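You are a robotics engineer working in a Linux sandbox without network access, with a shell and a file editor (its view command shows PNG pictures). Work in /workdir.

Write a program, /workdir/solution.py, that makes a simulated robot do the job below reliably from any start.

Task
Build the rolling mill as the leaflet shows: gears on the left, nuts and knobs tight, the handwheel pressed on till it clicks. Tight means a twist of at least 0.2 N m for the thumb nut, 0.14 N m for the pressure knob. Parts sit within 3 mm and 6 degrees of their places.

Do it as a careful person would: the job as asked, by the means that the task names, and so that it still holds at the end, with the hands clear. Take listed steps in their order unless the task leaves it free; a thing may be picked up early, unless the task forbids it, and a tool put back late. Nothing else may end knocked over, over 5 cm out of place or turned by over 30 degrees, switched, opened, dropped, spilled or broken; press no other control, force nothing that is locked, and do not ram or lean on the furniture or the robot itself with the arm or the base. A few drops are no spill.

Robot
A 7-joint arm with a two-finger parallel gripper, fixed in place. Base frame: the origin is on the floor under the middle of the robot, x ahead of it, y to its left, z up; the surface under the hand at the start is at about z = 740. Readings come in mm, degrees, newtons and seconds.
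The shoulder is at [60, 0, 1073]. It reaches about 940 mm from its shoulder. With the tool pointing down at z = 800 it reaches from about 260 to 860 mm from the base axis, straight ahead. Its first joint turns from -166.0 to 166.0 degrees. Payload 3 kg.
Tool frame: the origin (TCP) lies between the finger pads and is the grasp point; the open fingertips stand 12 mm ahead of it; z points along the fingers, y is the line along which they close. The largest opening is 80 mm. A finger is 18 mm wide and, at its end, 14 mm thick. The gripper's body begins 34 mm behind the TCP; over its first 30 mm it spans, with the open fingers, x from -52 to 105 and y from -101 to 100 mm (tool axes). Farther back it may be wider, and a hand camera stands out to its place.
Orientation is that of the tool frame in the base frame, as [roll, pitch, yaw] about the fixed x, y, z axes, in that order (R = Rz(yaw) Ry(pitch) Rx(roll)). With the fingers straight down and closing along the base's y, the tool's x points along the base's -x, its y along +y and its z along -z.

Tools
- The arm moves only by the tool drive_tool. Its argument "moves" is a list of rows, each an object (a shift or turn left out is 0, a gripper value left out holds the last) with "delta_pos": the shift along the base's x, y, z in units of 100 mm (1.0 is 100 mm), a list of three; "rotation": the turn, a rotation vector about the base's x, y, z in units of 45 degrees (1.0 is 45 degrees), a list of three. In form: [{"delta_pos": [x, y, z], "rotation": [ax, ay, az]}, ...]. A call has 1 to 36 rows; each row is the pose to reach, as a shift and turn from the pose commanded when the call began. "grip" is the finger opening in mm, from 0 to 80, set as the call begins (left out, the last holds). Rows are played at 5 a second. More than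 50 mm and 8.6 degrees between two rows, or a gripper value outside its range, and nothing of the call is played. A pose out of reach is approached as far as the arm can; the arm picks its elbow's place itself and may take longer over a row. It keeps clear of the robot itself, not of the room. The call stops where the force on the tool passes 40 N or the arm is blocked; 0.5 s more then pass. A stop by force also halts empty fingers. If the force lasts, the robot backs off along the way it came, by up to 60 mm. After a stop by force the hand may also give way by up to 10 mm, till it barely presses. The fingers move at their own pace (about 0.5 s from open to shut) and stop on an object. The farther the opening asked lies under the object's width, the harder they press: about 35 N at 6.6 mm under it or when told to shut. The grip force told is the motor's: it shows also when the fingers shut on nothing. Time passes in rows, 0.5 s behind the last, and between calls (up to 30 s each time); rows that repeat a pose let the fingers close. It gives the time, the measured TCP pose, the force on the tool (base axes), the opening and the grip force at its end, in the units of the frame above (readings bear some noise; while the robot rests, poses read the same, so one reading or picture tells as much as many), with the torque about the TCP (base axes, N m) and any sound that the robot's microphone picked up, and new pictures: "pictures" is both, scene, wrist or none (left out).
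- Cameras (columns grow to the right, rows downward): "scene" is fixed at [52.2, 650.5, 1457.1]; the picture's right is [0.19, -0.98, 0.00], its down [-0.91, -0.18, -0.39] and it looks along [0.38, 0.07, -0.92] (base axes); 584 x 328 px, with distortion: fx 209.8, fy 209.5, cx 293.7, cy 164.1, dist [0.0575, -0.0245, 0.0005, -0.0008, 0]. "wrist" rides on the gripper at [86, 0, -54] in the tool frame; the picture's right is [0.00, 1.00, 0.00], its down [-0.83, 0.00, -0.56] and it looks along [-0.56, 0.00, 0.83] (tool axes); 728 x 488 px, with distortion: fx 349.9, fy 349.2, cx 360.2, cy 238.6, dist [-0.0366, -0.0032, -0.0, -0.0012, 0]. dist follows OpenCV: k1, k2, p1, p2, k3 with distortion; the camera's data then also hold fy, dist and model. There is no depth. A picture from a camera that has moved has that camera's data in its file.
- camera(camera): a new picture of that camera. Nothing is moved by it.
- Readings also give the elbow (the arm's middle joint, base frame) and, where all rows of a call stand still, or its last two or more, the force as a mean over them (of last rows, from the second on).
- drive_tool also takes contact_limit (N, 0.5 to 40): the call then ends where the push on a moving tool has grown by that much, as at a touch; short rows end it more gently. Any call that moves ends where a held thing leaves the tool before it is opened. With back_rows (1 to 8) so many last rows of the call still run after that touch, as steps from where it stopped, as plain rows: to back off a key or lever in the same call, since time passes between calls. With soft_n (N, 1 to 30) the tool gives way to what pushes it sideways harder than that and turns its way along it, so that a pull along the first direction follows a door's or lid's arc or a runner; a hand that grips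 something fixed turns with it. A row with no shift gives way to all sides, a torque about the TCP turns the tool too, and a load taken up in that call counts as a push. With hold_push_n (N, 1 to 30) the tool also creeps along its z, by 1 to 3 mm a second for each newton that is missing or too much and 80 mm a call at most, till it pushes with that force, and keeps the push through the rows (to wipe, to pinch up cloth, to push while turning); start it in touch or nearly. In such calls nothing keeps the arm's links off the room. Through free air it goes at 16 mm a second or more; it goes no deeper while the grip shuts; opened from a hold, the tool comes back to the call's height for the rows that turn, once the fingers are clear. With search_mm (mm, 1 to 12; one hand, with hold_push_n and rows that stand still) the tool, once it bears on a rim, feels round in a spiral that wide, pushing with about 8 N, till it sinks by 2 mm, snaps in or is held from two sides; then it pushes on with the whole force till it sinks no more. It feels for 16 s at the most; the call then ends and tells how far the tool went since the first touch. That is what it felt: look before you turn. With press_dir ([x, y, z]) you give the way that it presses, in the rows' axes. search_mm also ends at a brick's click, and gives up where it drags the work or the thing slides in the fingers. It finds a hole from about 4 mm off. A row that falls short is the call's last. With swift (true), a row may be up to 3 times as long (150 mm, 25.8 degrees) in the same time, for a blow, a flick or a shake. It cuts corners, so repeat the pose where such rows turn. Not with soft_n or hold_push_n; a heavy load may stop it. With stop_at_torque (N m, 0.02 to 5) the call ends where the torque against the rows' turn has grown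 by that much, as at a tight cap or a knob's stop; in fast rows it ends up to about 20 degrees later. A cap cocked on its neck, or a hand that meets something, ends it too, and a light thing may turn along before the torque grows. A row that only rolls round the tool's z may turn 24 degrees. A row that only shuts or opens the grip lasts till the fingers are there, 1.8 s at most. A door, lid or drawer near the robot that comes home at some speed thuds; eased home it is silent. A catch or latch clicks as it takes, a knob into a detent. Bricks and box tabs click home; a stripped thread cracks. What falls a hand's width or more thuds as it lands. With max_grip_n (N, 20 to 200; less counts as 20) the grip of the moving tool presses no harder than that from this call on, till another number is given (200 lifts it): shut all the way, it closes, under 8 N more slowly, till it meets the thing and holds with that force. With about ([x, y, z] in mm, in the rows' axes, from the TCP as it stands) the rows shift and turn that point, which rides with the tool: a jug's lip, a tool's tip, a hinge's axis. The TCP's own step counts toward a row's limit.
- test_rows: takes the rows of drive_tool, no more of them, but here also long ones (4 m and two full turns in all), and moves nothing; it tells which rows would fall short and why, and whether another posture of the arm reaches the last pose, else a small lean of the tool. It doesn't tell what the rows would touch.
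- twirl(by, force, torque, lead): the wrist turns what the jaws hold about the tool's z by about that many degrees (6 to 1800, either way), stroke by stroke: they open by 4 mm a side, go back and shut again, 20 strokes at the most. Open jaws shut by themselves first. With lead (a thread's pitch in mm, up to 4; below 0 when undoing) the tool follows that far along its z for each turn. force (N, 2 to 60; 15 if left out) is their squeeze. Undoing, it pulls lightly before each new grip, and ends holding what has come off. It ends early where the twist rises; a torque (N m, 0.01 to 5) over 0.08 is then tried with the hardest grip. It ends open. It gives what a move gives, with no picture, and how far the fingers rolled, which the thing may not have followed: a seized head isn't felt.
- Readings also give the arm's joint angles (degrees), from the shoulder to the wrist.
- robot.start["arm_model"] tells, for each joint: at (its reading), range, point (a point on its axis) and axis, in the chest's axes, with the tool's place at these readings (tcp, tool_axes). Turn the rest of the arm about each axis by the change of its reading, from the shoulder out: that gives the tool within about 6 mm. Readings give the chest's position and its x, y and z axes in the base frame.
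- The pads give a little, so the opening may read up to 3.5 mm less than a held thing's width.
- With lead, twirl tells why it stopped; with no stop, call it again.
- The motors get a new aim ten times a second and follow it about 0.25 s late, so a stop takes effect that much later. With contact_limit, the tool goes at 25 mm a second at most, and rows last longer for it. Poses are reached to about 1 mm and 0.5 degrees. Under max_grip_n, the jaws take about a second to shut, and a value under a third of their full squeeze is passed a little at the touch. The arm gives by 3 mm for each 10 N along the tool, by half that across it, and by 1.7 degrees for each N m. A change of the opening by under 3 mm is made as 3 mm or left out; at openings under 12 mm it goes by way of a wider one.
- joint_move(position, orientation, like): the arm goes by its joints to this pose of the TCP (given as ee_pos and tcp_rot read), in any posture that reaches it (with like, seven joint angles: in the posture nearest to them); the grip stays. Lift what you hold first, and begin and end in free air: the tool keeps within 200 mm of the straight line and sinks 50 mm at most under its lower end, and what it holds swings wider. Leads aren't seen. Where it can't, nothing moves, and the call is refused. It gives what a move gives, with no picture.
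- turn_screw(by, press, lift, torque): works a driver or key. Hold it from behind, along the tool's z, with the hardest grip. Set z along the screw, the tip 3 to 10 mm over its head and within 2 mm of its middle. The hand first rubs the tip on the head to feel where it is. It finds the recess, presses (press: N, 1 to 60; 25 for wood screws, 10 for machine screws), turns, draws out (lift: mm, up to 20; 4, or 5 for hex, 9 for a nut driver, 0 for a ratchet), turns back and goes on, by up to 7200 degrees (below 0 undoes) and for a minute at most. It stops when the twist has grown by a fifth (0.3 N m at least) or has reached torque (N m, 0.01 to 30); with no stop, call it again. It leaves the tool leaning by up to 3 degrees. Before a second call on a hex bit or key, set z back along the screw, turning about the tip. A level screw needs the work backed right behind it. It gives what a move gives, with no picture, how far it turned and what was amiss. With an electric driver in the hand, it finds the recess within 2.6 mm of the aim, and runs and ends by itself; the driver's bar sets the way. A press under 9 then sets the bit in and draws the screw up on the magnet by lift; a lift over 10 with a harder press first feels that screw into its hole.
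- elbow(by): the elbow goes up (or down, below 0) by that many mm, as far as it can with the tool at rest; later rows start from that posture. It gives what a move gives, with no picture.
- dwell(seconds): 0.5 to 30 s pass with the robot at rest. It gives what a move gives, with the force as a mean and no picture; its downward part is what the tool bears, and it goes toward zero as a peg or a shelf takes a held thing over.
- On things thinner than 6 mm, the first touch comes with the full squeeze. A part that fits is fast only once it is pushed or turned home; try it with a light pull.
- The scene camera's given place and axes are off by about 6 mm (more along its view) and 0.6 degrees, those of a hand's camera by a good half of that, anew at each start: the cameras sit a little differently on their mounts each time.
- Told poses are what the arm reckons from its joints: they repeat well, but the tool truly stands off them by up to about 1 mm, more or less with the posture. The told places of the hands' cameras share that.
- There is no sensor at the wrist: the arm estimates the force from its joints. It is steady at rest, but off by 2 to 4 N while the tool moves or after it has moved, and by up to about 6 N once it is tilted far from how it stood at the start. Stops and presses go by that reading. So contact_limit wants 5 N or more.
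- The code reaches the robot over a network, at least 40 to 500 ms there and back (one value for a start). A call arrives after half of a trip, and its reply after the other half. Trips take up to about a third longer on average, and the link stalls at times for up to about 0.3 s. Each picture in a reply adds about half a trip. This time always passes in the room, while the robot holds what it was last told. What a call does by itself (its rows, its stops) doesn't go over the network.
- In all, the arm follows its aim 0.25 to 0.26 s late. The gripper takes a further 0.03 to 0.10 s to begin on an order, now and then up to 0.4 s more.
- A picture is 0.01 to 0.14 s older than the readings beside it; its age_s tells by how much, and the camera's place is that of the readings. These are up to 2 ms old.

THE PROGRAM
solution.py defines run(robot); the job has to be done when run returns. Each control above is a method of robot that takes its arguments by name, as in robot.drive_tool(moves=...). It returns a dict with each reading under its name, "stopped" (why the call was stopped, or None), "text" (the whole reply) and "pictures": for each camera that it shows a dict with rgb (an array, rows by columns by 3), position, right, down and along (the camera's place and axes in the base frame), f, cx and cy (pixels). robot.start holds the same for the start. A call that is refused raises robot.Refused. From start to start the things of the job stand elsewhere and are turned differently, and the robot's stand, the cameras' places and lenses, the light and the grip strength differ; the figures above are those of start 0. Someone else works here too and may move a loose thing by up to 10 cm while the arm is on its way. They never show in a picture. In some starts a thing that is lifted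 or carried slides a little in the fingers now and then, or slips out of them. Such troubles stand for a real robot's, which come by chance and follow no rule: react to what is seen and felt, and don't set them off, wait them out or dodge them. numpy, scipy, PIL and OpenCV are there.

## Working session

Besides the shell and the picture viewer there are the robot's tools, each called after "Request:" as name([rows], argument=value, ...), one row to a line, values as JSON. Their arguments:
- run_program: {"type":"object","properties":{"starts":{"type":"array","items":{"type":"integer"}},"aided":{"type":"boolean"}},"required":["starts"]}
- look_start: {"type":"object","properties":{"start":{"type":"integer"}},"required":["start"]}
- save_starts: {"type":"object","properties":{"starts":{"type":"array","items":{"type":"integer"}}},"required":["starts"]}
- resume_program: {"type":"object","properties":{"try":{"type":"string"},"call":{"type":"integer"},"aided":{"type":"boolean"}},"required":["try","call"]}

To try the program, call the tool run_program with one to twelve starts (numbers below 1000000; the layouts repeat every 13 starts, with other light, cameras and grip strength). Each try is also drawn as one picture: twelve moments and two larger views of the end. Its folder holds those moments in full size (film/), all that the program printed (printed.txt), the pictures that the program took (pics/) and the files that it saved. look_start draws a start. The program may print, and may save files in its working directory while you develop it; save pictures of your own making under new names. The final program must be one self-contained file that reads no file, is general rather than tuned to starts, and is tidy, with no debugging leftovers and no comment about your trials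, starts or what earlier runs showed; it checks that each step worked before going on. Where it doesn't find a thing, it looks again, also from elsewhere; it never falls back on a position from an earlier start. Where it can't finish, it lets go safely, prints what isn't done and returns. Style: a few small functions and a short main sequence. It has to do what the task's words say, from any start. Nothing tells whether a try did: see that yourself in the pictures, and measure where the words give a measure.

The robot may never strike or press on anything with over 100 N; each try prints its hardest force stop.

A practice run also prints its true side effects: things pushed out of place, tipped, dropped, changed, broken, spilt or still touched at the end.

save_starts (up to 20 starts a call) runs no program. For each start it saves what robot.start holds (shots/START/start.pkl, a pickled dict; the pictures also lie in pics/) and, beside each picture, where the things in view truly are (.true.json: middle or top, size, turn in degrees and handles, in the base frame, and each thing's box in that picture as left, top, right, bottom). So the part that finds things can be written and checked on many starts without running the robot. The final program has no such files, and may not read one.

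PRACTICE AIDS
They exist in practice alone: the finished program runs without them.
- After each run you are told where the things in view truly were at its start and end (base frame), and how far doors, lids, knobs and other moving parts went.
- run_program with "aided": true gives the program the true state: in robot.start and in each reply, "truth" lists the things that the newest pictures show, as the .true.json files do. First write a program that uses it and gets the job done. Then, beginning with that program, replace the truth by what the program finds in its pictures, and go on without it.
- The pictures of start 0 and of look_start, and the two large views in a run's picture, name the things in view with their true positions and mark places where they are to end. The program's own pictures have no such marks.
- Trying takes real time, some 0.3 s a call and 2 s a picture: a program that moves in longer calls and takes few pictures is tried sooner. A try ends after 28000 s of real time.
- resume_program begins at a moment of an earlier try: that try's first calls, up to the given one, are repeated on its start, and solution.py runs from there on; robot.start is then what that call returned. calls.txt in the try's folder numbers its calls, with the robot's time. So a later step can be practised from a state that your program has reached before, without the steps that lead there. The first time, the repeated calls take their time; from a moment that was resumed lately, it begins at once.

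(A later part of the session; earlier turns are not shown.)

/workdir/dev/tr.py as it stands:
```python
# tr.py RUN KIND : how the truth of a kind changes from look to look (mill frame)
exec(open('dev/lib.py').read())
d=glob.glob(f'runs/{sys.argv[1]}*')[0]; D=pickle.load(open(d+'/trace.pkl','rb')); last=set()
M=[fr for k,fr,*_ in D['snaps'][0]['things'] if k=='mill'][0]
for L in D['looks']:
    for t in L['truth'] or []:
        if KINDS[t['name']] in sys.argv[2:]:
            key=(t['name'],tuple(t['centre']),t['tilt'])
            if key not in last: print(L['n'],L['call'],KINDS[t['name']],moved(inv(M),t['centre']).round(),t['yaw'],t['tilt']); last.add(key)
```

Request:
run_program(starts=[26,27,28,29,30,31,25], aided=true)

```text
start 26: the program ran to its end; ended at 1104 s after 635 calls; force stops 2, the hardest at 47 N; side effects: mill screw is still touched; picture: runs/027_start26/film.png
truly, at the start (base frame, mm): short bearing middle [250.0, 831.0, 749.0], turned -142.0 degrees; tall bearing middle [65.0, 647.0, 756.0], turned -52.0 degrees; black bearing middle [-76.0, 704.0, 754.0], turned 150.0 degrees; short bearing middle [226.0, 322.0, 749.0], turned -58.0 degrees; tall bearing middle [206.0, 433.0, 756.0], turned -19.0 degrees; black bearing middle [512.0, 303.0, 754.0], turned 148.0 degrees; grooved roller middle [18.0, 767.0, 764.0], turned 46.0 degrees; plain roller middle [74.0, 817.0, 764.0], turned -130.0 degrees; mill bridge middle [413.0, 551.0, 756.0], turned -122.0 degrees; thumb nut middle [90.0, 700.0, 747.0], turned 140.0 degrees; pressure knob middle [390.0, 264.0, 752.0], turned -55.0 degrees; thumb nut middle [47.0, 547.0, 747.0], turned -38.0 degrees; pressure knob middle [514.0, 486.0, 752.0], turned -130.0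 degrees; red handwheel middle [317.0, 400.0, 758.0], turned -61.0 degrees
truly, at the end (base frame, mm): plain roller middle [227.0, 594.0, 817.0], turned -135.0 degrees; mill bridge middle [222.0, 598.0, 862.0], turned -45.0 degrees; thumb nut middle [275.0, 583.0, 865.0], turned -88.0 degrees; pressure knob middle [390.0, 264.0, 752.0], turned -55.0 degrees; thumb nut middle [170.0, 612.0, 865.0], turned 68.0 degrees; pressure knob middle [488.0, 437.0, 798.0], turned 131.0 degrees; screw holder middle [467.0, 410.0, 748.0], turned -45.0 degrees; leaflet middle [433.0, 840.0, 873.0], turned -43.0 degrees
Trying again: the screw holder is no longer where it was.
Trying again: the screw holder is no longer where it was.
Trying again: the screw holder is no longer where it was.
Trying again: the screw holder is no longer where it was.
Trying again: the screw holder is no longer where it was.
Trying again: the screw holder is no longer where it was.
Trying again: the screw holder is no longer where it was.
Trying again: the screw holder is no longer where it was.
Stopped: the pressure knob could not be mounted. Not mounted: pressure knob, pressure knob, handwheel.
Trying again: the screw holder is no longer where it was.
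Trying again: the screw holder is no longer where it was.
Trying again: the screw holder is no longer where it was.
calls 635 pics 83 cpu 63 t 1104

start 27: the program ran to its end; ended at 1009 s after 482 calls; force stops 2, the hardest at 44 N; side effects: none; picture: runs/027_start27/film.png
truly, at the start (base frame, mm): short bearing middle [53.0, 701.0, 749.0], turned 70.0 degrees; tall bearing middle [150.0, 595.0, 756.0], turned -148.0 degrees; black bearing middle [396.0, 743.0, 754.0], turned -68.0 degrees; short bearing middle [554.0, 315.0, 749.0], turned 151.0 degrees; tall bearing middle [460.0, 349.0, 756.0], turned 38.0 degrees; black bearing middle [493.0, 207.0, 754.0], turned 112.0 degrees; grooved roller middle [154.0, 771.0, 764.0], turned 39.0 degrees; plain roller middle [217.0, 812.0, 764.0], turned -138.0 degrees; mill bridge middle [536.0, 573.0, 756.0], turned 48.0 degrees; thumb nut middle [199.0, 524.0, 747.0], turned -148.0 degrees; pressure knob middle [681.0, 284.0, 752.0], turned -40.0 degrees; thumb nut middle [245.0, 591.0, 747.0], turned 14.0 degrees; pressure knob middle [727.0, 554.0, 752.0], turned -3.0 degrees; red handwheel middle [445.0, 483.0, 758.0], turned -46.0 degrees
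truly, at the end (base frame, mm): tall bearing middle [398.0, 564.0, 805.0], turned 135.0 degrees; black bearing middle [396.0, 743.0, 754.0], turned -68.0 degrees; short bearing middle [331.0, 631.0, 788.0], turned 135.0 degrees; tall bearing middle [460.0, 349.0, 756.0], turned 38.0 degrees; grooved roller middle [360.0, 601.0, 793.0], turned 75.0 degrees; plain roller middle [217.0, 812.0, 764.0], turned -137.0 degrees; mill bridge middle [536.0, 573.0, 756.0], turned 48.0 degrees; thumb nut middle [199.0, 524.0, 747.0], turned -148.0 degrees; thumb nut middle [245.0, 591.0, 747.0], turned 14.0 degrees; pressure knob middle [727.0, 554.0, 752.0], turned -3.0 degrees; red handwheel middle [445.0, 483.0, 758.0], turned -46.0 degrees; leaflet middle [553.0, 829.0, 873.0], turned -43.0 degrees; screw holder middle [608.0, 410.0, 748.0], turned -45.0 degrees; roller rest middle [185.0, 791.0, 746.0], turned -48.0 degrees
Trying again: the grooved roller did not go into its place.
Trying again: the grooved roller did not go into its place.
Trying again: the grooved roller did not go into its place.
Trying again: the grooved roller did not go into its place.
Trying again: the grooved roller did not go into its place.
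Trying again: the tall bearing stays 6 mm above its seat.
Trying again: the tall bearing stays 5 mm above its seat.
Trying again: the tall bearing stays 5 mm above its seat.
Trying again: the tall bearing stays 5 mm above its seat.
Trying again: the tall bearing stays 5 mm above its seat.
Trying again: the tall bearing stays 4 mm above its seat.
Trying again: the tall bearing stays 4 mm above its seat.
Trying again: the tall bearing stays 5 mm above its seat.
Stopped: the tall bearing could not be mounted. Not mounted: tall bearing, tall bearing, plain roller, black bearing, black bearing, bridge, thumb nut, thumb nut, pressure knob, pressure knob, handwheel.
calls 482 pics 66 cpu 48 t 1009

start 28: the program ran to its end; ended at 1831 s after 984 calls; force stops 2, the hardest at 43 N; side effects: mill screw is still touched; picture: runs/027_start28/film.png
truly, at the start (base frame, mm): short bearing middle [194.0, 453.0, 749.0], turned -64.0 degrees; tall bearing middle [78.0, 657.0, 756.0], turned 87.0 degrees; black bearing middle [-29.0, 723.0, 754.0], turned -103.0 degrees; short bearing middle [135.0, 487.0, 749.0], turned -24.0 degrees; tall bearing middle [256.0, 276.0, 756.0], turned -129.0 degrees; black bearing middle [403.0, 269.0, 754.0], turned 143.0 degrees; grooved roller middle [151.0, 702.0, 764.0], turned 54.0 degrees; plain roller middle [200.0, 758.0, 764.0], turned -123.0 degrees; mill bridge middle [445.0, 501.0, 756.0], turned 94.0 degrees; thumb nut middle [79.0, 524.0, 747.0], turned -63.0 degrees; pressure knob middle [462.0, 355.0, 770.0], turned -47.0 degrees; thumb nut middle [295.0, 408.0, 747.0], turned -38.0 degrees; pressure knob middle [509.0, 291.0, 752.0], turned -116.0 degrees; red handwheel middle [346.0, 338.0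, 758.0], turned -144.0 degrees; screw holder middle [488.0, 379.0, 748.0], turned -47.0 degrees
truly, at the end (base frame, mm): short bearing middle [291.0, 529.0, 775.0], turned -45.0 degrees; plain roller middle [262.0, 559.0, 817.0], turned -135.0 degrees; mill bridge middle [258.0, 561.0, 862.0], turned 135.0 degrees; thumb nut middle [206.0, 577.0, 865.0], turned 44.0 degrees; pressure knob middle [291.0, 528.0, 871.0], turned -19.0 degrees; thumb nut middle [310.0, 548.0, 865.0], turned 98.0 degrees; pressure knob middle [515.0, 401.0, 782.0], turned -46.0 degrees; red handwheel middle [346.0, 338.0, 758.0], turned -144.0 degrees; screw holder middle [488.0, 379.0, 748.0], turned -47.0 degrees; leaflet middle [508.0, 749.0, 873.0], turned -49.0 degrees
Trying again: the fingers did not close on the grooved roller.
Trying again: the tall bearing slipped out of the fingers.
Trying again: no free way leads there.
Trying again: the fingers did not close on the plain roller.
Trying again: the fingers did not close on the plain roller.
Trying again: the fingers did not close on the plain roller.
Trying again: the fingers did not close on the plain roller.
Trying again: the fingers did not close on the plain roller.
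Trying again: the fingers did not close on the plain roller.
Trying again: the pressure knob did not go into its place.
Trying again: the pressure knob did not go into the screw holder.
Trying again: the pressure knob did not go into the screw holder.
Trying again: the pressure knob did not go into the screw holder.
Trying again: the pressure knob did not go into the screw holder.
Trying again: the pressure knob did not go into the screw holder.
Trying again: the pressure knob did not go into the screw holder.
Trying again: the pressure knob did not go into the screw holder.
Trying again: the pressure knob did not go into the screw holder.
Stopped: the pressure knob could not be mounted. Not mounted: pressure knob, handwheel.
Trying again: the pressure knob did not go into the screw holder.
Trying again: the pressure knob did not go into the screw holder.
Trying again: the pressure knob did not go into the screw holder.
calls 984 pics 120 cpu 89 t 1831

start 29: the program ran to its end; ended at 1682 s after 924 calls; force stops 1, the hardest at 41 N; side effects: mill screw is still touched; picture: runs/027_start29/film.png
truly, at the start (base frame, mm): short bearing middle [153.0, 596.0, 749.0], turned -169.0 degrees; tall bearing middle [28.0, 700.0, 756.0], turned 53.0 degrees; black bearing middle [83.0, 630.0, 754.0], turned 126.0 degrees; short bearing middle [638.0, 559.0, 749.0], turned -154.0 degrees; tall bearing middle [439.0, 308.0, 756.0], turned 69.0 degrees; black bearing middle [521.0, 497.0, 754.0], turned 97.0 degrees; grooved roller middle [101.0, 765.0, 764.0], turned 26.0 degrees; plain roller middle [171.0, 791.0, 764.0], turned -151.0 degrees; mill bridge middle [470.0, 556.0, 756.0], turned 41.0 degrees; thumb nut middle [108.0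, 477.0, 747.0], turned -84.0 degrees; pressure knob middle [548.0, 318.0, 752.0], turned -54.0 degrees; thumb nut middle [203.0, 572.0, 747.0], turned -138.0 degrees; pressure knob middle [610.0, 490.0, 770.0], turned -49.0 degrees; red handwheel middle [347.0, 402.0, 758.0], turned -30.0 degrees; roller rest middle [136.0, 778.0, 746.0], turned -61.0 degrees
truly, at the end (base frame, mm): short bearing middle [327.0, 564.0, 775.0], turned -45.0 degrees; tall bearing middle [327.0, 564.0, 801.0], turned -45.0 degrees; black bearing middle [327.0, 564.0, 831.0], turned -45.0 degrees; short bearing middle [260.0, 631.0, 775.0], turned 135.0 degrees; tall bearing middle [260.0, 632.0, 800.0], turned -45.0 degrees; black bearing middle [260.0, 631.0, 831.0], turned 135.0 degrees; grooved roller middle [289.0, 602.0, 784.0], turned 44.0 degrees; plain roller middle [297.0, 594.0, 817.0], turned 44.0 degrees; mill bridge middle [294.0, 598.0, 862.0], turned 135.0 degrees; thumb nut middle [241.0, 612.0, 865.0], turned 27.0 degrees; pressure knob middle [612.0, 488.0, 782.0], turned -54.0 degrees; thumb nut middle [346.0, 583.0, 865.0], turned -126.0 degrees; pressure knob middle [327.0, 565.0, 871.0], turned -33.0 degrees; red handwheel middle [347.0, 402.0, 758.0], turned -30.0 degrees; screw holder middle [584.0, 467.0, 748.0], turned -49.0 degrees; leaflet middle [504.0, 786.0, 873.0], turned -46.0 degrees
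Trying again: the fingers did not close on the grooved roller.
Trying again: the grooved roller did not go into its place.
Trying again: the pressure knob did not go into its place.
Trying again: the screw holder is no longer where it was.
Trying again: the pressure knob did not go into the screw holder.
Trying again: the pressure knob did not go into the screw holder.
Trying again: the pressure knob did not go into the screw holder.
Trying again: the pressure knob did not go into the screw holder.
Trying again: the pressure knob did not go into the screw holder.
Trying again: the pressure knob did not go into the screw holder.
Trying again: the pressure knob did not go into the screw holder.
Stopped: the pressure knob could not be mounted. Not mounted: pressure knob, handwheel.
Trying again: the pressure knob did not go into the screw holder.
Trying again: the pressure knob did not go into the screw holder.
Trying again: the pressure knob did not go into the screw holder.
calls 924 pics 105 cpu 83 t 1682

start 30: the program ran to its end; ended at 502 s after 177 calls; force stops 0; side effects: none; picture: runs/027_start30/film.png
truly, at the start (base frame, mm): short bearing middle [145.0, 645.0, 749.0], turned -139.0 degrees; tall bearing middle [60.0, 630.0, 756.0], turned 72.0 degrees; black bearing middle [469.0, 662.0, 754.0], turned 144.0 degrees; short bearing middle [682.0, 378.0, 749.0], turned -136.0 degrees; tall bearing middle [372.0, 444.0, 756.0], turned -179.0 degrees; black bearing middle [394.0, 275.0, 754.0], turned -6.0 degrees; grooved roller middle [172.0, 747.0, 764.0], turned 55.0 degrees; plain roller middle [220.0, 804.0, 764.0], turned -122.0 degrees; mill bridge middle [542.0, 558.0, 756.0], turned -42.0 degrees; thumb nut middle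 [196.0, 596.0, 747.0], turned 5.0 degrees; pressure knob middle [612.0, 468.0, 752.0], turned 55.0 degrees; thumb nut middle [234.0, 637.0, 747.0], turned -136.0 degrees; pressure knob middle [579.0, 367.0, 770.0], turned -16.0 degrees; red handwheel middle [441.0, 397.0, 758.0], turned -43.0 degrees; screw holder middle [569.0, 333.0, 748.0], turned -16.0 degrees
truly, at the end (base frame, mm): short bearing middle [349.0, 584.0, 766.0], turned 50.0 degrees; tall bearing middle [60.0, 630.0, 756.0], turned 72.0 degrees; black bearing middle [469.0, 662.0, 754.0], turned 144.0 degrees; short bearing middle [330.0, 631.0, 776.0], turned 135.0 degrees; tall bearing middle [372.0, 444.0, 756.0], turned -179.0 degrees; black bearing middle [394.0, 275.0, 754.0], turned -6.0 degrees; grooved roller middle [188.0, 790.0, 764.0], turned -119.0 degrees; plain roller middle [222.0, 810.0, 764.0], turned 61.0 degrees; mill bridge middle [542.0, 558.0, 756.0], turned -42.0 degrees; thumb nut middle [196.0, 596.0, 747.0], turned 5.0 degrees; pressure knob middle [612.0, 468.0, 752.0], turned 55.0 degrees; thumb nut middle [234.0, 637.0, 747.0], turned -136.0 degrees; pressure knob middle [579.0, 367.0, 770.0], turned -16.0 degrees; red handwheel middle [441.0, 397.0, 758.0], turned -43.0 degrees; roller rest middle [199.0, 781.0, 746.0], turned -30.0 degrees
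Trying again: the fingers did not close on the grooved roller.
Trying again: the fingers did not close on the grooved roller.
Trying again: the grooved roller lies where the hand cannot take it.
Trying again: the grooved roller lies where the hand cannot take it.
Trying again: the grooved roller lies where the hand cannot take it.
Trying again: the grooved roller lies where the hand cannot take it.
Trying again: the grooved roller lies where the hand cannot take it.
Trying again: the grooved roller lies where the hand cannot take it.
Stopped: the grooved roller could not be mounted. Not mounted: grooved roller, tall bearing, tall bearing, plain roller, black bearing, black bearing, bridge, thumb nut, thumb nut, pressure knob, pressure knob, handwheel.
calls 177 pics 44 cpu 526 t 502

start 31: the program ran to its end; ended at 608 s after 281 calls; force stops 0; side effects: none; picture: runs/027_start31/film.png
truly, at the start (base frame, mm): short bearing middle [8.0, 572.0, 749.0], turned -85.0 degrees; tall bearing middle [174.0, 474.0, 756.0], turned -116.0 degrees; black bearing middle [327.0, 653.0, 754.0], turned 65.0 degrees; short bearing middle [420.0, 635.0, 749.0], turned 79.0 degrees; tall bearing middle [289.0, 330.0, 756.0], turned 65.0 degrees; black bearing middle [233.0, 443.0, 754.0], turned -26.0 degrees; grooved roller middle [125.0, 747.0, 764.0], turned 52.0 degrees; plain roller middle [176.0, 802.0, 764.0], turned -124.0 degrees; mill bridge middle [467.0, 508.0, 756.0], turned -68.0 degrees; thumb nut middle [68.0, 551.0, 747.0], turned 107.0 degrees; pressure knob middle [431.0, 200.0, 752.0], turned 32.0 degrees; thumb nut middle [38.0, 486.0, 747.0], turned -57.0 degrees; pressure knob middle [450.0, 300.0, 770.0], turned -35.0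 degrees; red handwheel middle [347.0, 405.0, 758.0], turned -25.0 degrees
truly, at the end (base frame, mm): tall bearing middle [292.0, 529.0, 813.0], turned 135.0 degrees; black bearing middle [327.0, 653.0, 754.0], turned 65.0 degrees; short bearing middle [224.0, 596.0, 786.0], turned -45.0 degrees; black bearing middle [233.0, 443.0, 754.0], turned -26.0 degrees; grooved roller middle [254.0, 566.0, 791.0], turned 87.0 degrees; plain roller middle [175.0, 802.0, 764.0], turned -125.0 degrees; mill bridge middle [467.0, 508.0, 756.0], turned -68.0 degrees; pressure knob middle [431.0, 200.0, 752.0], turned 32.0 degrees; thumb nut middle [38.0, 486.0, 747.0], turned -57.0 degrees; pressure knob middle [450.0, 300.0, 770.0], turned -35.0 degrees; red handwheel middle [347.0, 405.0, 758.0], turned -25.0 degrees; leaflet middle [471.0, 775.0, 873.0], turned -44.0 degrees; roller rest middle [150.0, 775.0, 746.0], turned -34.0 degrees; screw holder middle [430.0, 272.0, 748.0], turned -35.0 degrees
Trying again: the tall bearing stays 13 mm above its seat.
Trying again: the tall bearing stays 14 mm above its seat.
Trying again: the tall bearing stays 13 mm above its seat.
Trying again: the tall bearing stays 13 mm above its seat.
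Trying again: the tall bearing stays 13 mm above its seat.
Trying again: the tall bearing stays 13 mm above its seat.
Trying again: the tall bearing stays 13 mm above its seat.
Trying again: the tall bearing stays 13 mm above its seat.
Stopped: the tall bearing could not be mounted. Not mounted: tall bearing, tall bearing, plain roller, black bearing, black bearing, bridge, thumb nut, thumb nut, pressure knob, pressure knob, handwheel.
calls 281 pics 40 cpu 50 t 608

start 25: the program ran to its end; ended at 792 s after 414 calls; force stops 1, the hardest at 55 N; side effects: none; picture: runs/027_start25/film.png
truly, at the start (base frame, mm): short bearing middle [647.0, 270.0, 749.0], turned 158.0 degrees; tall bearing middle [691.0, 187.0, 756.0], turned 56.0 degrees; black bearing middle [559.0, 369.0, 754.0], turned -90.0 degrees; short bearing middle [349.0, -161.0, 749.0], turned 108.0 degrees; tall bearing middle [350.0, -46.0, 756.0], turned -64.0 degrees; black bearing middle [707.0, 99.0, 754.0], turned -64.0 degrees; grooved roller middle [411.0, 376.0, 764.0], turned 1.0 degrees; plain roller middle [485.0, 369.0, 764.0], turned -176.0 degrees; mill bridge middle [609.0, 5.0, 756.0], turned -89.0 degrees; thumb nut middle [387.0, 134.0, 747.0], turned 126.0 degrees; pressure knob middle [520.0, -234.0, 752.0], turned -102.0 degrees; thumb nut middle [328.0, 163.0, 747.0], turned 57.0 degrees; pressure knob middle [714.0, -129.0, 752.0], turned 69.0 degrees; red handwheel middle [453.0, -39.0, 758.0], turned -89.0 degrees; roller rest middle [448.0, 373.0, 746.0], turned -86.0 degrees
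truly, at the end (base frame, mm): short bearing middle [530.0, 118.0, 776.0], turned 90.0 degrees; black bearing middle [559.0, 369.0, 754.0], turned -90.0 degrees; short bearing middle [530.0, 212.0, 827.0], turned 90.0 degrees; tall bearing middle [350.0, -46.0, 756.0], turned -64.0 degrees; black bearing middle [707.0, 99.0, 754.0], turned -64.0 degrees; grooved roller middle [383.0, 479.0, 756.0], turned 179.0 degrees; plain roller middle [485.0, 369.0, 764.0], turned -177.0 degrees; mill bridge middle [609.0, 5.0, 756.0], turned -89.0 degrees; thumb nut middle [387.0, 134.0, 747.0], turned 126.0 degrees; pressure knob middle [520.0, -234.0, 752.0], turned -102.0 degrees; thumb nut middle [328.0, 163.0, 747.0], turned 57.0 degrees; pressure knob middle [714.0, -129.0, 752.0], turned 69.0 degrees; red handwheel middle [453.0, -39.0, 758.0], turned -89.0 degrees; roller rest middle [448.0, 373.0, 746.0], turned -86.0 degrees
Trying again: no free way leads there.
Trying again: no free way leads there.
Trying again: the grooved roller did not go into its place.
Trying again: row 1 steps farther than a row can; nothing moved.
Trying again: the grooved roller did not go into its place.
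Trying again: row 1 steps farther than a row can; nothing moved.
Trying again: the grooved roller did not go into its place.
Trying again: the grooved roller did not go into its place.
Trying again: row 1 steps farther than a row can; nothing moved.
Trying again: the grooved roller did not go into its place.
Stopped: the grooved roller could not be mounted. Not mounted: grooved roller, tall bearing, tall bearing, plain roller, black bearing, black bearing, bridge, thumb nut, thumb nut, pressure knob, pressure knob, handwheel.
calls 414 pics 57 cpu 63 t 792
```

```bash
cd /workdir; for s in 27 31 30 25; do echo == $s; awk '/STEP 0 at/,/STEP 2 at/' runs/027_start$s/log.txt | grep -v '^ *\. ' | grep -E 'STEP|check_hold t|insert [TF]|high|!|< take' | cut -c1-150; python3 dev/tr.py 027_start$s short | tail -6; done
```

```text
== 27
> mount short [47.5  0.  26. ] STEP 0 at call 40
 < take tcp in part [-0.  -0.3 14.2] pivot 0.0 err[-0.6 -0.7 29.2] tilt 0/0 cpu0.2
  < check_hold tcp in part [-0.  -0.3 14.2] pivot 0.0 err[-0.1  0.   0.1] tilt 0/0 p0.95 e0.21 mill refit [-0.4 -0.1] 0.0 cpu0.1
 < insert True left [ 0.1  1.  46. ] cpu0.4
  < feel_top high -3.3 cpu0.3
> mount short [-47.5  -0.   26. ] STEP 1 at call 71
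 < take tcp in part [-0.  -0.2 13.5] pivot 0.1 err[-2.1 -0.6 29.8] tilt 0/0 cpu0.3
  < check_hold tcp in part [-0.  -0.2 13.5] pivot 0.1 err[-0.3 -0.4  0.2] tilt 0/1 p0.94 e0.31 mill refit [0.1 0.1] 0.1 cpu0.1
 < insert True left [ 0.3  0.2 35.4] cpu0.3
  < feel_top high -6.1 cpu0.2
> mount grooved [ 0.  0. 44.] STEP 2 at call 111
1 4 short [335. -65.   9.] 151.0 0
22 56 short [ 48.   0. 130.] -45.0 0
23 77 short [49.  1. 41.] -45.0 3
26 92 short [-48.   1. 130.] 135.0 1
27 116 short [-46.   1.  49.] 135.0 4
31 140 short [-46.   1.  48.] 135.0 4
== 31
> mount short [47.5  0.  26. ] STEP 0 at call 38
 < take tcp in part [-11.5   0.   15.2] pivot 0.4 err[ 0.1 -0.8 29.8] tilt 0/0 cpu0.5
 < take tcp in part [-0.  -0.9 14.1] pivot 0.0 err[-0.1  0.4 29.3] tilt 0/0 cpu0.3
  < check_hold tcp in part [-0.  -0.9 14.1] pivot 0.0 err[ 0.6  0.4 -0. ] tilt 0/0 p0.97 e0.44 mill refit [-0.2 -0.1] 0.0 cpu0.1
 < insert True left [ 0.2  0.1 46.8] cpu0.4
  < feel_top high -1.3 cpu0.2
> mount short [-47.5  -0.   26. ] STEP 1 at call 93
 < take tcp in part [ 0.   0.6 14.2] pivot 0.1 err[-1.  -0.3 29.7] tilt 0/0 cpu0.3
  < check_hold tcp in part [ 0.   0.6 14.2] pivot 0.1 err[ 0.4 -0.4 -0.5] tilt 0/0 p0.93 e0.50 mill refit [0.3 0.1] 0.0 cpu0.1
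 < insert True left [ 0.2  0.8 35.8] cpu0.4
  < feel_top high -3.3 cpu0.2
> mount grooved [ 0.  0. 44.] STEP 2 at call 131
20 63 short [340. 120.   9.] -45.0 0
23 78 short [ 47.  -0. 130.] 135.0 0
24 99 short [47. -0. 36.] 135.0 3
27 115 short [-48.   0. 131.] -45.0 0
28 136 short [-47.   0.  47.] -45.0 3
32 159 short [-48.  -0.  47.] -45.0 4
== 30
> mount short [47.5  0.  26. ] STEP 0 at call 40
 < take tcp in part [-0.  -0.6 13.9] pivot 0.1 err[ 0.9  1.3 29.9] tilt 0/0 cpu0.2
  < check_hold tcp in part [-0.  -0.6 13.9] pivot 0.1 err[-0.1 -0.5  0.1] tilt 0/0 p0.94 e0.35 mill refit [-0.2 -0.2] 0.1 cpu0.1
 < insert True left [-0.8  5.6 47. ] cpu0.3
  < feel_top high -15.0 cpu0.3
> mount short [-47.5  -0.   26. ] STEP 1 at call 77
 < take tcp in part [-0.  -0.  13.1] pivot 0.1 err[-0.   0.6 30.3] tilt 0/0 cpu0.2
  < check_hold tcp in part [-0.  -0.  13.1] pivot 0.1 err[-0.1  0.1 -0. ] tilt 0/0 p0.89 e0.28 mill refit [ 0.5 -0.3] -0.0 cpu0.1
 < insert True left [-0.2 -0.4 37. ] cpu0.4
  < feel_top high -0.0 cpu0.2
> mount grooved [ 0.  0. 44.] STEP 2 at call 115
1 4 short [-189. -122.    9.] -139.0 0
1 4 short [380.  68.   9.] -136.0 0
22 56 short [ 47.   0. 131.] 135.0 0
23 83 short [ -1. -21.  26.] 50.0 90
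26 98 short [-48.   0. 131.] 135.0 0
27 120 short [-48.  -1.  36.] 135.0 3
== 25
> mount short [47.5  0.  26. ] STEP 0 at call 46
 < take tcp in part [ 0.   0.  14.5] pivot 0.4 err[ 2.   1.7 30. ] tilt 0/0 cpu0.3
  < check_hold tcp in part [ 0.   0.  14.5] pivot 0.4 err[ 1.2  0.6 -0.3] tilt 0/0 p0.94 e0.62 mill refit [0. 0.] 0.1 cpu0.1
 < insert True left [-0.3  0.4 35.2] cpu0.4
  ! feel_top no free way leads there
 ! push_home no free way leads there
  < feel_top high -1.5 cpu0.4
> mount short [-47.5  -0.   26. ] STEP 1 at call 81
 < take tcp in part [ 0.   0.3 13.8] pivot 0.3 err[ 1.  -0.9 30.3] tilt 0/0 cpu0.3
 ! insert no free way leads there
 < take tcp in part [-0.  -0.2 14.8] pivot 0.0 err[ 0.9 -0.5 29.6] tilt 0/0 cpu0.2
  < check_hold tcp in part [-0.  -0.2 14.8] pivot 0.0 err[1.2 0.6 0. ] tilt 0/0 p0.94 e0.53 mill refit [0.4 0.4] 0.1 cpu0.1
 < insert True left [-0.3  0.2 35.4] cpu0.4
  < feel_top high -4.5 cpu0.3
> mount grooved [ 0.  0. 44.] STEP 2 at call 137
46 310 short [-48.  -1.  94.] 90.0 2
50 336 short [-49.  -1.  93.] 90.0 0
51 345 short [-48.  -1.  91.] 90.0 2
52 367 short [-48.  -1.  90.] 90.0 2
56 392 short [-48.  -1.  89.] 90.0 3
57 400 short [-48.  -1.  88.] 90.0 1
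```

```bash
cd /workdir; awk '/STEP 0 at/,/STEP 2 at/' runs/027_start31/log.txt | grep -A9 -E '< check_hold|> feel_top' | cut -c1-175
```

```text
  < check_hold tcp in part [-0.  -0.9 14.1] pivot 0.0 err[ 0.6  0.4 -0. ] tilt 0/0 p0.97 e0.44 mill refit [-0.2 -0.1] 0.0 cpu0.1
  . 79 198s d3  [ 47.6  -0.6 123.3] t0 F [-0.5  0.1 -0.1] g 25.0 q44,24,23,121,-15,37,32  
  . 80 199s d2  [ 47.8  -1.3 122.2] t0 F [-1.   0.  -0.3] g 25.0 q44,24,22,122,-16,37,32  
  . 81 205s d25 {'contact_limit': 33.0} [47.6 -0.6 86.8] t1 F [-3.3 -9.  23.2] g 25.0 q46,29,20,121,-19,32,34  
  . 82 206s d7 {'contact_limit': 9.5} [47.7 -1.  86.9] t1 F [-0.5 -0.8  1.5] g 25.0 q45,29,20,121,-19,32,34  stopped in row 3: the force on the tool changed by as much as was 
 < insert True left [ 0.2  0.1 46.8] cpu0.4
 . 83 208s d3 {'grip': 34.0} [47.6 -1.4 86.8] t0 F [-0.5 -1.4  3.8] g 33.9 q45,29,21,121,-18,33,34  
 . 84 210s d4  [ 47.6  -1.3 116.4] t0 F [-0.9  0.1 -0.3] g 33.9 q44,25,22,122,-16,36,32  
 > push_home 
  > feel_top 
   . 85 211s d3 {'grip': 40.0} [ 47.6  -1.3 116.4] t0 F [-1.   0.1 -0.3] g 40.0 q44,25,22,122,-16,36,32  
   . 86 213s d3  [ 47.3  -1.8 169.5] t0 F [-0.3 -0.7  0. ] g 40.0 q42,19,25,121,-12,42,30  
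   . 87 217s d15  [ 49.9 -26.8 170.7] t45 F [-1.   3.4  0.8] g 40.0 q23,18,36,130,58,41,54  
   . 88 218s d3  [ 49.9 -27.1 113.8] t45 F [-2.1  2.8  1. ] g 40.0 q25,26,35,128,58,35,50  
   . 89 219s d2  [ 49.2 -26.8 114.9] t45 F [-2.9  2.4  1. ] g 40.0 q25,26,35,128,59,35,49  
   . 90 220s d2  [ 50.2 -26.9 114.9] t45 F [-2.7  3.3  0.5] g 40.0 q25,26,35,129,59,35,50  
   . 91 228s d35 {'contact_limit': 35.0} [ 50.6 -25.9  57.3] t45 F [-5.7 -2.9 28.1] g 39.0 q25,36,35,126,62,28,41  
   . 92 230s d3 {'contact_limit': 35.0} [ 50.6 -25.9  56.8] t45 F [-6.3 -5.1 39.1] g 38.7 q25,36,35,126,62,28,40  
   . 93 231s d3  [ 50.4 -26.2  58. ] t45 F [-2.7  0.  13.7] g 39.7 q26,36,34,126,61,29,43  
--
  < check_hold tcp in part [ 0.   0.6 14.2] pivot 0.1 err[ 0.4 -0.4 -0.5] tilt 0/0 p0.93 e0.50 mill refit [0.3 0.1] 0.0 cpu0.1
  . 116 277s d3  [-47.    0.6 122.6] t0 F [-0.1 -0.3  0. ] g 25.0 q53,30,23,112,-17,41,40  
  . 117 278s d2  [-47.5   1.1 122.4] t0 F [-0.1 -1.3 -1.5] g 25.0 q53,31,22,111,-17,42,41  
  . 118 281s d25 {'contact_limit': 33.0} [-47.3   0.8 114.1] t0 F [ 0.8 -2.6 -7.8] g 25.0 q54,31,22,111,-18,41,41  stopped in row 11: the force on the tool changed by as much 
  . 119 286s d21 {'contact_limit': 38.0} [-47.4   1.4  88.6] t0 F [ -2.  -12.8  18.7] g 25.0 q54,34,21,111,-19,38,42  
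  . 120 288s d8 {'contact_limit': 12.8} [-47.3   1.4  76. ] t0 F [-0.4 -9.8 18.1] g 25.0 q55,36,20,111,-20,37,42  
  . 121 290s d3  [-47.3   1.4  76. ] t0 F [ 0.8 -5.5  8.5] g 25.0 q55,36,20,111,-20,37,42  
 < insert True left [ 0.2  0.8 35.8] cpu0.4
 . 122 292s d3 {'grip': 34.0} [-47.3   1.3  76. ] t0 F [-0.1 -0.4  1.4] g 33.9 q55,36,20,111,-20,37,42  
 . 123 294s d3  [-48.2   1.2 101.9] t1 F [-0.3 -0.9 -0.3] g 33.9 q54,33,22,111,-18,40,41  
--
  > feel_top 
   . 124 295s d2  [-48.    1.1 116.5] t0 F [ 0.   0.4 -0.6] g 33.9 q53,31,22,111,-17,41,41  
   . 125 296s d3 {'grip': 40.0} [-48.2   1.1 116.5] t1 F [ 0.   0.5 -0.6] g 40.0 q53,31,22,111,-17,41,41  
   . 126 298s d3  [-47.2   1.1 169.9] t0 F [-0.5 -0.8  0.9] g 40.0 q52,26,24,111,-14,47,39  
   . 127 302s d15  [-50.8 -27.3 170. ] t45 F [ 0.4 -3.2 -0.5] g 40.0 q66,40,26,89,-45,93,-30  
   . 128 303s d4  [-49.3 -26.5 103.4] t45 F [-0.5 -4.3  0.5] g 40.0 q67,47,24,88,-47,89,-26  
   . 129 304s d2  [-49.8 -27.3 103.8] t45 F [ 0.4 -3.6 -0.6] g 40.0 q67,46,24,89,-47,89,-26  
   . 130 312s d32 {'contact_limit': 35.0} [-50.1 -25.8  55.1] t45 F [ -0.2 -12.6  29.1] g 38.9 q68,52,22,87,-49,86,-23  
   . 131 313s d7 {'contact_limit': 5.3} [-50.2 -25.9  54.7] t45 F [-1.3 -8.1  3.6] g 39.2 q69,52,22,87,-49,86,-22  stopped in row 3: the force on the tool changed by as much a
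  < feel_top high -3.3 cpu0.2
```

```bash
cd /workdir; awk '/STEP 0 at/,/STEP 1 at/' runs/027_start30/log.txt | grep -A40 -E '> insert' | cut -c1-165; awk '/STEP 0 at/,/STEP 2 at/' runs/027_start27/log.txt | grep -A8 -E '< check_hold' | cut -c1-165;  awk '/STEP 2 at/,/STEP 3 at/' runs/027_start27/log.txt | head -5 | cut -c1-165
```

```text
 > insert 
  . 53 107s d6  [-187.6 -120.8  170.1] t0 F [-1.   2.1 -0.5] g 24.8 q100,30,-20,104,12,49,-56  
  . 54 110s d13  [ 47.8  -0.3 169.6] t0 F [-0.1  1.   0.2] g 24.8 q91,36,-37,101,26,53,-2  
  . 55 112s d3  [ 46.9  -1.2 136. ] t0 F [-0.7 -0.3 -0.1] g 24.8 q92,39,-37,101,30,50,-4  
  . 56 pic 22
  > check_hold 
  < check_hold tcp in part [-0.  -0.6 13.9] pivot 0.1 err[-0.1 -0.5  0.1] tilt 0/0 p0.94 e0.35 mill refit [-0.2 -0.2] 0.1 cpu0.1
  . 57 113s d3  [ 48.2  -0.5 122.6] t0 F [ 0.6  0.  -0.6] g 24.8 q91,40,-36,101,30,48,-4  
  . 58 114s d2  [ 47.3  -0.6 122.2] t1 F [ 0.6  0.  -0.5] g 24.8 q90,41,-36,101,30,49,-4  
  . 59 117s d25 {'contact_limit': 33.0} [ 46.8  -1.3 113.1] t0 F [-1.2 -2.1  4.2] g 24.8 q90,41,-34,101,30,47,-4  stopped in row 13: the force on the tool changed by
  . 60 120s d20 {'contact_limit': 28.3} [ 46.9  -0.7 108.3] t0 F [0.9 1.6 0.1] g 24.8 q89,42,-34,101,30,48,-4  stopped in row 9: the force on the tool changed by as 
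  . 61 122s d18 {'contact_limit': 32.4} [ 46.6   0.3 105.3] t0 F [-1.  -1.7 -1.1] g 24.8 q89,42,-33,101,30,47,-4  stopped in row 11: the force on the tool changed by
  . 62 125s d16 {'contact_limit': 33.6} [ 47.1   0.7 100.2] t0 F [ 1.3  1.3 -1.2] g 24.8 q88,42,-32,100,30,46,-4  stopped in row 12: the force on the tool changed by
  . 63 129s d14 {'contact_limit': 33.7} [47.1  3.1 94.4] t1 F [ 0.8  1.7 -2. ] g 24.8 q87,42,-31,100,30,45,-4  stopped in row 14: the force on the tool changed by as
  . 64 131s d11 {'contact_limit': 34.5} [46.7  4.6 86.9] t2 F [-3.2 -4.3 19.2] g 24.8 q87,43,-31,101,30,43,-4  
  . 65 133s d3  [46.7  4.6 86.9] t2 F [-1.  -0.8  9.4] g 24.8 q87,43,-31,101,30,43,-4  
 < insert True left [-0.8  5.6 47. ] cpu0.3
 . 66 134s d3 {'grip': 33.8} [46.7  4.6 86.9] t2 F [-1.5 -0.5  0.3] g 33.9 q87,43,-31,101,30,43,-4  
 . 67 136s d4  [ 47.5   2.5 111.3] t1 F [-0.3  0.1  0. ] g 33.9 q87,40,-32,101,28,46,-3  
 > push_home 
  > feel_top 
   . 68 137s d3 {'grip': 40.0} [ 47.5   2.5 111.3] t1 F [-0.2  0.1  0. ] g 39.9 q87,40,-32,101,28,46,-3  
   . 69 139s d3  [ 47.2   2.2 170. ] t1 F [0.4 0.1 0. ] g 39.9 q89,34,-34,101,24,51,-0  
   . 70 142s d15  [ 49.1 -27.4 170.2] t45 F [ 1.2  0.3 -0.3] g 39.9 q75,30,-28,109,70,65,50  
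   . 71 144s d3  [ 50.6 -26.5 114.3] t45 F [-1.9  0.7  1.2] g 39.9 q74,37,-27,107,74,65,46  
   . 72 144s d2  [ 49.6 -27.6 115.5] t45 F [-2.   1.   1.2] g 39.9 q74,37,-27,107,74,64,46  
   . 73 146s d2  [ 49.4 -26.3 114.5] t45 F [-1.4  1.7  1.5] g 39.9 q74,37,-27,107,74,65,46  
   . 74 153s d35 {'contact_limit': 35.0} [ 49.5 -27.1  47.2] t45 F [-1.4 -3.4  0.9] g 39.5 q72,45,-24,104,79,63,41  
   . 75 154s d3 {'contact_limit': 35.0} [ 50.1 -26.7  43.8] t45 F [-0.1 -2.4  1.3] g 39.5 q71,46,-24,104,79,63,41  
   . 76 155s d2 {'contact_limit': 35.2} [ 50.  -26.8  43.6] t45 F [ 0.5 -2.2  1.7] g 39.5 q71,46,-24,104,79,63,41  
   . 77 156s d2 {'contact_limit': 34.8} [ 49.7 -26.8  42.5] t45 F [ 0.9 -2.6  2. ] g 39.5 q71,46,-24,104,80,63,41  
  < feel_top high -15.0 cpu0.3
 < push_home  cpu0.3
< mount  cpu2.2
> mount short [-47.5  -0.   26. ] STEP 1 at call 77
  < check_hold tcp in part [-0.  -0.3 14.2] pivot 0.0 err[-0.1  0.   0.1] tilt 0/0 p0.95 e0.21 mill refit [-0.4 -0.1] 0.0 cpu0.1
  . 57 125s d3  [ 47.4  -0.3 123.3] t0 F [ 0.5  0.4 -1.7] g 24.9 q82,36,-25,102,21,46,1  
  . 58 126s d2  [ 47.3  -0.2 122.8] t0 F [ 0.1  0.1 -1.7] g 24.9 q82,37,-25,102,21,46,2  
  . 59 132s d25 {'contact_limit': 33.0} [47.6  0.7 86.2] t0 F [-3.3 -7.1 19.5] g 24.9 q80,41,-23,101,22,42,1  
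  . 60 133s d7 {'contact_limit': 11.8} [47.6  0.7 86.2] t0 F [-1.1 -1.3  1.9] g 24.9 q80,40,-23,101,22,43,1  stopped in row 5: the force on the tool changed by as mu
 < insert True left [ 0.1  1.  46. ] cpu0.4
 . 61 135s d3 {'grip': 33.9} [47.6  0.7 85.3] t0 F [0.1 0.9 0.8] g 33.9 q80,41,-23,101,22,43,1  
 . 62 136s d4  [ 47.8  -0.2 115.2] t0 F [ 0.1  1.3 -1.2] g 33.9 q80,37,-24,102,20,45,2  
 > push_home 
--
  < check_hold tcp in part [-0.  -0.2 13.5] pivot 0.1 err[-0.3 -0.4  0.2] tilt 0/1 p0.94 e0.31 mill refit [0.1 0.1] 0.1 cpu0.1
  . 93 199s d3  [-47.   -0.8 121.9] t0 F [-1.  -0.2  0.5] g 24.9 q86,41,-23,94,20,49,10  
  . 94 200s d2  [-47.8  -0.1 121.7] t0 F [-0.6  0.9  0.2] g 24.9 q86,41,-23,94,20,48,10  
  . 95 206s d24 {'contact_limit': 33.0} [-47.2   0.2  88.5] t1 F [-3.9 -9.7 21.6] g 24.9 q85,44,-21,94,21,45,10  
  . 96 208s d8 {'contact_limit': 11.6} [-47.2  -0.1  74.9] t0 F [-4.6 -9.8 21.1] g 24.9 q85,46,-20,94,21,44,10  
  . 97 210s d3  [-47.2  -0.1  74.9] t0 F [-2.8 -5.6 11.8] g 24.9 q85,46,-20,94,21,44,10  
 < insert True left [ 0.3  0.2 35.4] cpu0.3
 . 98 211s d3 {'grip': 33.9} [-47.1  -0.2  74.9] t0 F [-0.6  0.7  0.6] g 33.9 q85,45,-20,94,21,44,10  
 . 99 213s d4  [-47.4  -0.5  98.9] t0 F [0.5 0.3 0.1] g 33.9 q85,43,-21,94,19,47,11  
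> mount grooved [ 0.  0. 44.] STEP 2 at call 111
 > locate grooved
  . 112 241s d4  [-52.4 -23.9 126.6] t46 F [ 3.  -0.3  0.6] g 36.6 q93,52,-20,77,-24,78,-44  
  . 113 242s d3 {'grip': 80.0} [-52.4 -24.1 126.3] t46 F [ 3.  -0.2  0.5] g 79.5 q93,52,-20,77,-24,78,-44  
  . 114 244s d2  [-52.1 -24.1 140.1] t46 F [3.3 1.3 0.5] g 79.5 q93,50,-20,78,-25,79,-45  
```

View /workdir/runs/027_start30/film.png

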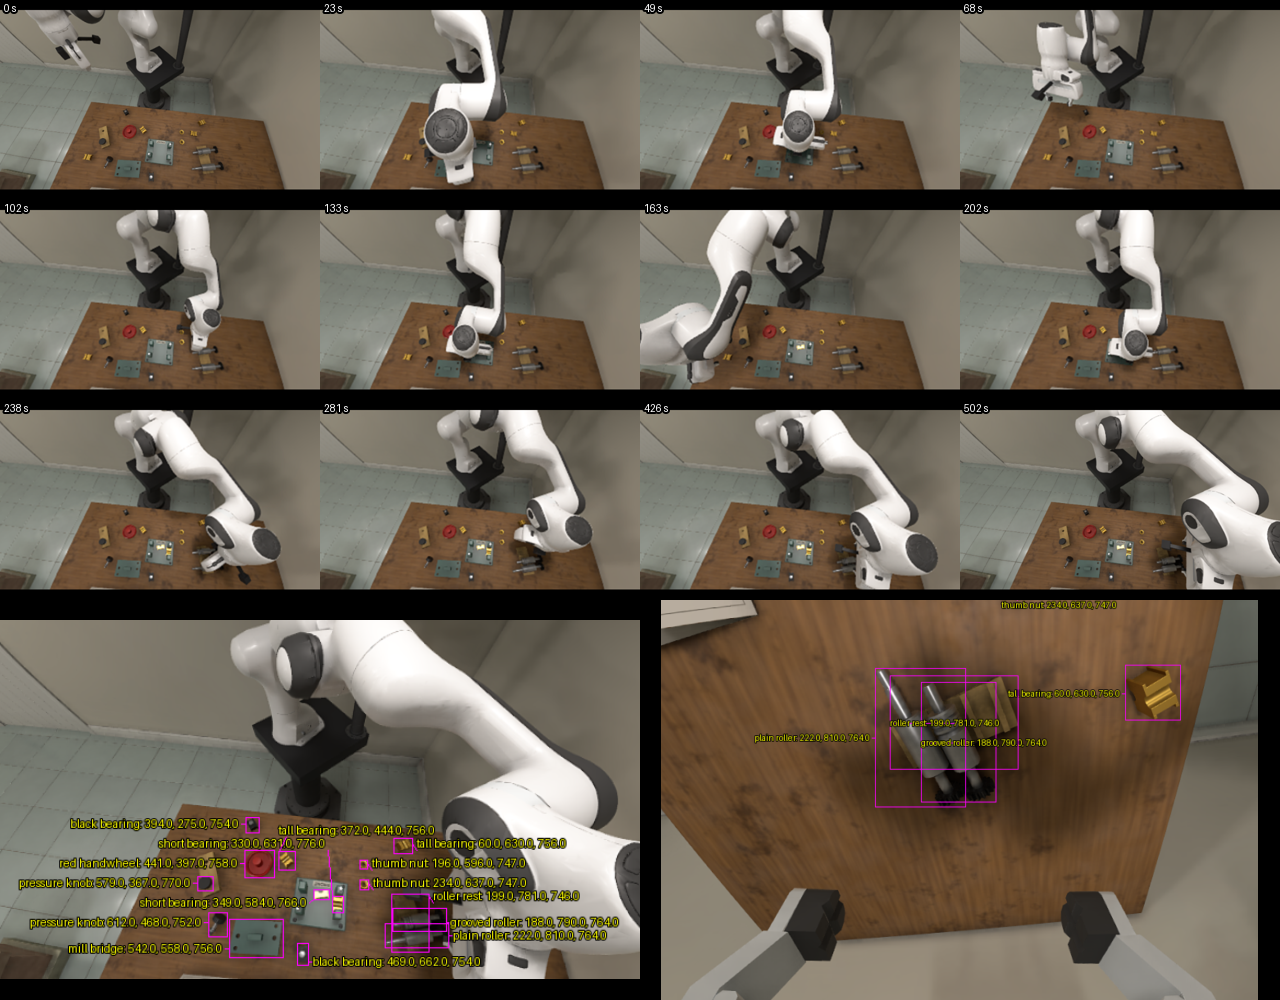

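```bash
cd /workdir; for s in 30 28 29; do echo == $s; grep -B9 '! take the fingers did not close' runs/027_start$s/log.txt | grep -E 'take|grip|contact|locate' | cut -c1-165 | head -12; done; grep -E '< locate (grooved|plain)' runs/027_start{28,29,30}/log.txt | cut -c1-150 | head -24
```

```text
== 30
 < locate grooved[-242.7  -30.5   23.8] r0 err[-1.1  0.5 -0.2] tilt 0/90 cpu2.1
 > take w31.8 open 51.8 skew 0 cost 0
  . 123 238s d3 {'grip': 51.8} [-259.4   -8.4  144.5] t2 F [ 0.5  0.6 -0.4] g 52.1 q75,56,11,60,-11,62,-176  
  . 128 247s d10 {'contact_limit': 9.0} [-236.4  -29.4   23.6] t0 F [0.8 0.3 1.7] g 52.1 q86,62,-7,68,8,51,-72  
  . 129 248s d3 {'grip': 0.0} [-236.4  -29.4   23.6] t0 F [0.6 0.6 1.7] g 35.0 q86,62,-7,68,8,51,-72  
 ! take the fingers did not close on the grooved roller
 > take w31.8 open 51.8 skew 0 cost 0
  . 136 260s d3 {'grip': 51.8} [-246.7  -57.6  145.2] t2 F [-0.6  1.2 -0.2] g 51.4 q101,50,-26,75,24,62,35  
  . 141 269s d10 {'contact_limit': 9.0} [-235.   -29.4   23.6] t0 F [0.4 0.6 1. ] g 51.4 q85,61,-6,69,7,50,-71  
  . 142 270s d2 {'contact_limit': 9.4} [-235.2  -29.7   22.9] t0 F [0.1 1.2 1.5] g 51.4 q85,61,-6,69,7,50,-71  
  . 143 271s d3 {'grip': 0.0} [-235.2  -29.7   22.9] t0 F [0.9 3.  1.3] g 35.0 q85,61,-6,69,7,50,-71  
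 ! take the fingers did not close on the grooved roller
== 28
  . 114 246s d3 {'grip': 51.8} [-192.2   44.6  144.3] t2 F [-2.3  1.1  0.3] g 52.1 q83,44,-1,81,1,52,-180  
  . 121 263s d10 {'contact_limit': 9.0} [-169.3   24.4   23.4] t0 F [-0.6 -2.2  1.7] g 52.1 q116,65,-45,83,52,54,88  
  . 122 264s d3 {'grip': 0.0} [-169.1   24.2   23.6] t0 F [-1.3 -2.   3.1] g 35.0 q116,65,-45,83,52,54,88  
 ! take the fingers did not close on the grooved roller
 < locate plain[-179.4   98.6   23.8] r0 err[ 0.2  0.8 -0.2] tilt 0/90 cpu2.2
 > take w31.8 open 51.8 skew 0 cost 0
  . 275 572s d3 {'grip': 51.8} [-173.2  124.5  144.9] t3 F [-1.4 -0.7  2.9] g 52.1 q83,58,-8,56,6,65,-138  
  . 280 580s d10 {'contact_limit': 9.0} [-185.3   96.9   23.3] t0 F [-0.2 -0.2  2.9] g 52.1 q90,69,-18,57,20,57,-74  
  . 281 582s d3 {'grip': 0.0} [-185.4   97.1   23.5] t0 F [-0.1  0.3  2.7] g 35.0 q90,69,-18,57,20,57,-74  
 ! take the fingers did not close on the plain roller
 > take w31.8 open 51.8 skew 0 cost 0
  . 288 595s d3 {'grip': 51.8} [-194.7  121.1  144.2] t2 F [-2.8  0.   1.8] g 52.1 q81,61,-3,51,3,66,-181  
== 29
 > take w31.8 open 51.8 skew 0 cost 0
  . 161 322s d3 {'grip': 51.8} [-273.7    1.6  143.9] t2 F [ 0.5  0.9 -1.2] g 51.8 q88,59,-2,55,2,64,-180  
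  . 166 332s d10 {'contact_limit': 9.0} [-248.4  -18.6   24.4] t0 F [-0.6 -0.1 -0.8] g 51.8 q101,66,-23,64,26,55,-44  
  . 167 334s d2 {'contact_limit': 8.0} [-248.2  -18.7   23.2] t0 F [ 0.2 -0.2 -0.3] g 51.8 q101,66,-23,64,26,55,-44  
  . 168 335s d3 {'grip': 0.0} [-248.2  -18.7   23.3] t0 F [-0.1  0.1 -0.4] g 34.8 q101,66,-23,64,26,55,-44  
 ! take the fingers did not close on the grooved roller
runs/027_start28/log.txt: < locate grooved[-174.8   23.1   23.8] r0 err[-0.8  0.2 -0.2] tilt 0/90 cpu2.2
runs/027_start28/log.txt: < locate grooved[-174.1   23.4   23.8] r0 err[-1.5  0.5 -0.2] tilt 0/90 cpu2.3
runs/027_start28/log.txt: < locate plain[-179.4   98.6   23.8] r0 err[ 0.2  0.8 -0.2] tilt 0/90 cpu2.2
runs/027_start28/log.txt: < locate plain[-181.3   97.9   23.8] r0 err[-0.2  0.  -0.2] tilt 0/90 cpu2.1
runs/027_start28/log.txt: < locate plain[-179.3   99.8   23.8] r0 err[-0.4  1.3 -0.2] tilt 0/90 cpu2.0
runs/027_start28/log.txt: < locate plain[-178.6  100.9   23.8] r0 err[-0.4  0.2 -0.2] tilt 0/90 cpu2.0
runs/027_start28/log.txt: < locate plain[-173.1  100.3   23.8] r0 err[-0.5  1.  -0.2] tilt 0/90 cpu1.9
runs/027_start28/log.txt: < locate plain[-172.   100.5   23.8] r0 err[-0.1  0.5 -0.2] tilt 0/90 cpu2.0
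runs/027_start28/log.txt: < locate plain[-169.3  101.3   23.8] r0 err[ 0.5  0.6 -0.2] tilt 0/90 cpu2.0
runs/027_start29/log.txt: < locate grooved[-255.2  -17.    23.8] r0 err[-0.9 -0.  -0.2] tilt 0/90 cpu2.3
runs/027_start29/log.txt: < locate grooved[-254.8  -16.7   23.8] r0 err[-1.2 -0.4 -0.2] tilt 0/90 cpu1.9
runs/027_start29/log.txt: < locate grooved[  60.5 -179.6   14.8] r0 err[-1.1 -0.3 -1.2] tilt 3/90 cpu1.9
runs/027_start29/log.txt: < locate plain[-223.3   50.5   23.8] r0 err[-0.2 -0.3 -0.2] tilt 0/90 cpu2.1
runs/027_start30/log.txt: < locate grooved[-242.7  -30.5   23.8] r0 err[-1.1  0.5 -0.2] tilt 0/90 cpu2.1
runs/027_start30/log.txt: < locate grooved[-241.5  -30.7   23.8] r0 err[-0.7  1.  -0.2] tilt 0/90 cpu2.0
runs/027_start30/log.txt: < locate grooved[-261.6   10.9   23.8] r0 err[-1.   0.1 -0.2] tilt 0/90 cpu2.0
runs/027_start30/log.txt: < locate grooved[-261.8   10.7   23.8] r0 err[-1.2 -0.1 -0.2] tilt 0/90 cpu1.8
runs/027_start30/log.txt: < locate grooved[-262.    10.5   23.8] r0 err[-1.4 -0.3 -0.2] tilt 0/90 cpu1.9
runs/027_start30/log.txt: < locate grooved[-262.2   10.6   23.8] r0 err[-1.6 -0.2 -0.2] tilt 0/90 cpu1.9
runs/027_start30/log.txt: < locate grooved[-261.9   10.5   23.8] r0 err[-1.3 -0.3 -0.2] tilt 0/90 cpu2.0
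runs/027_start30/log.txt: < locate grooved[-262.2   10.5   23.8] r0 err[-1.6 -0.3 -0.2] tilt 0/90 cpu1.9
```

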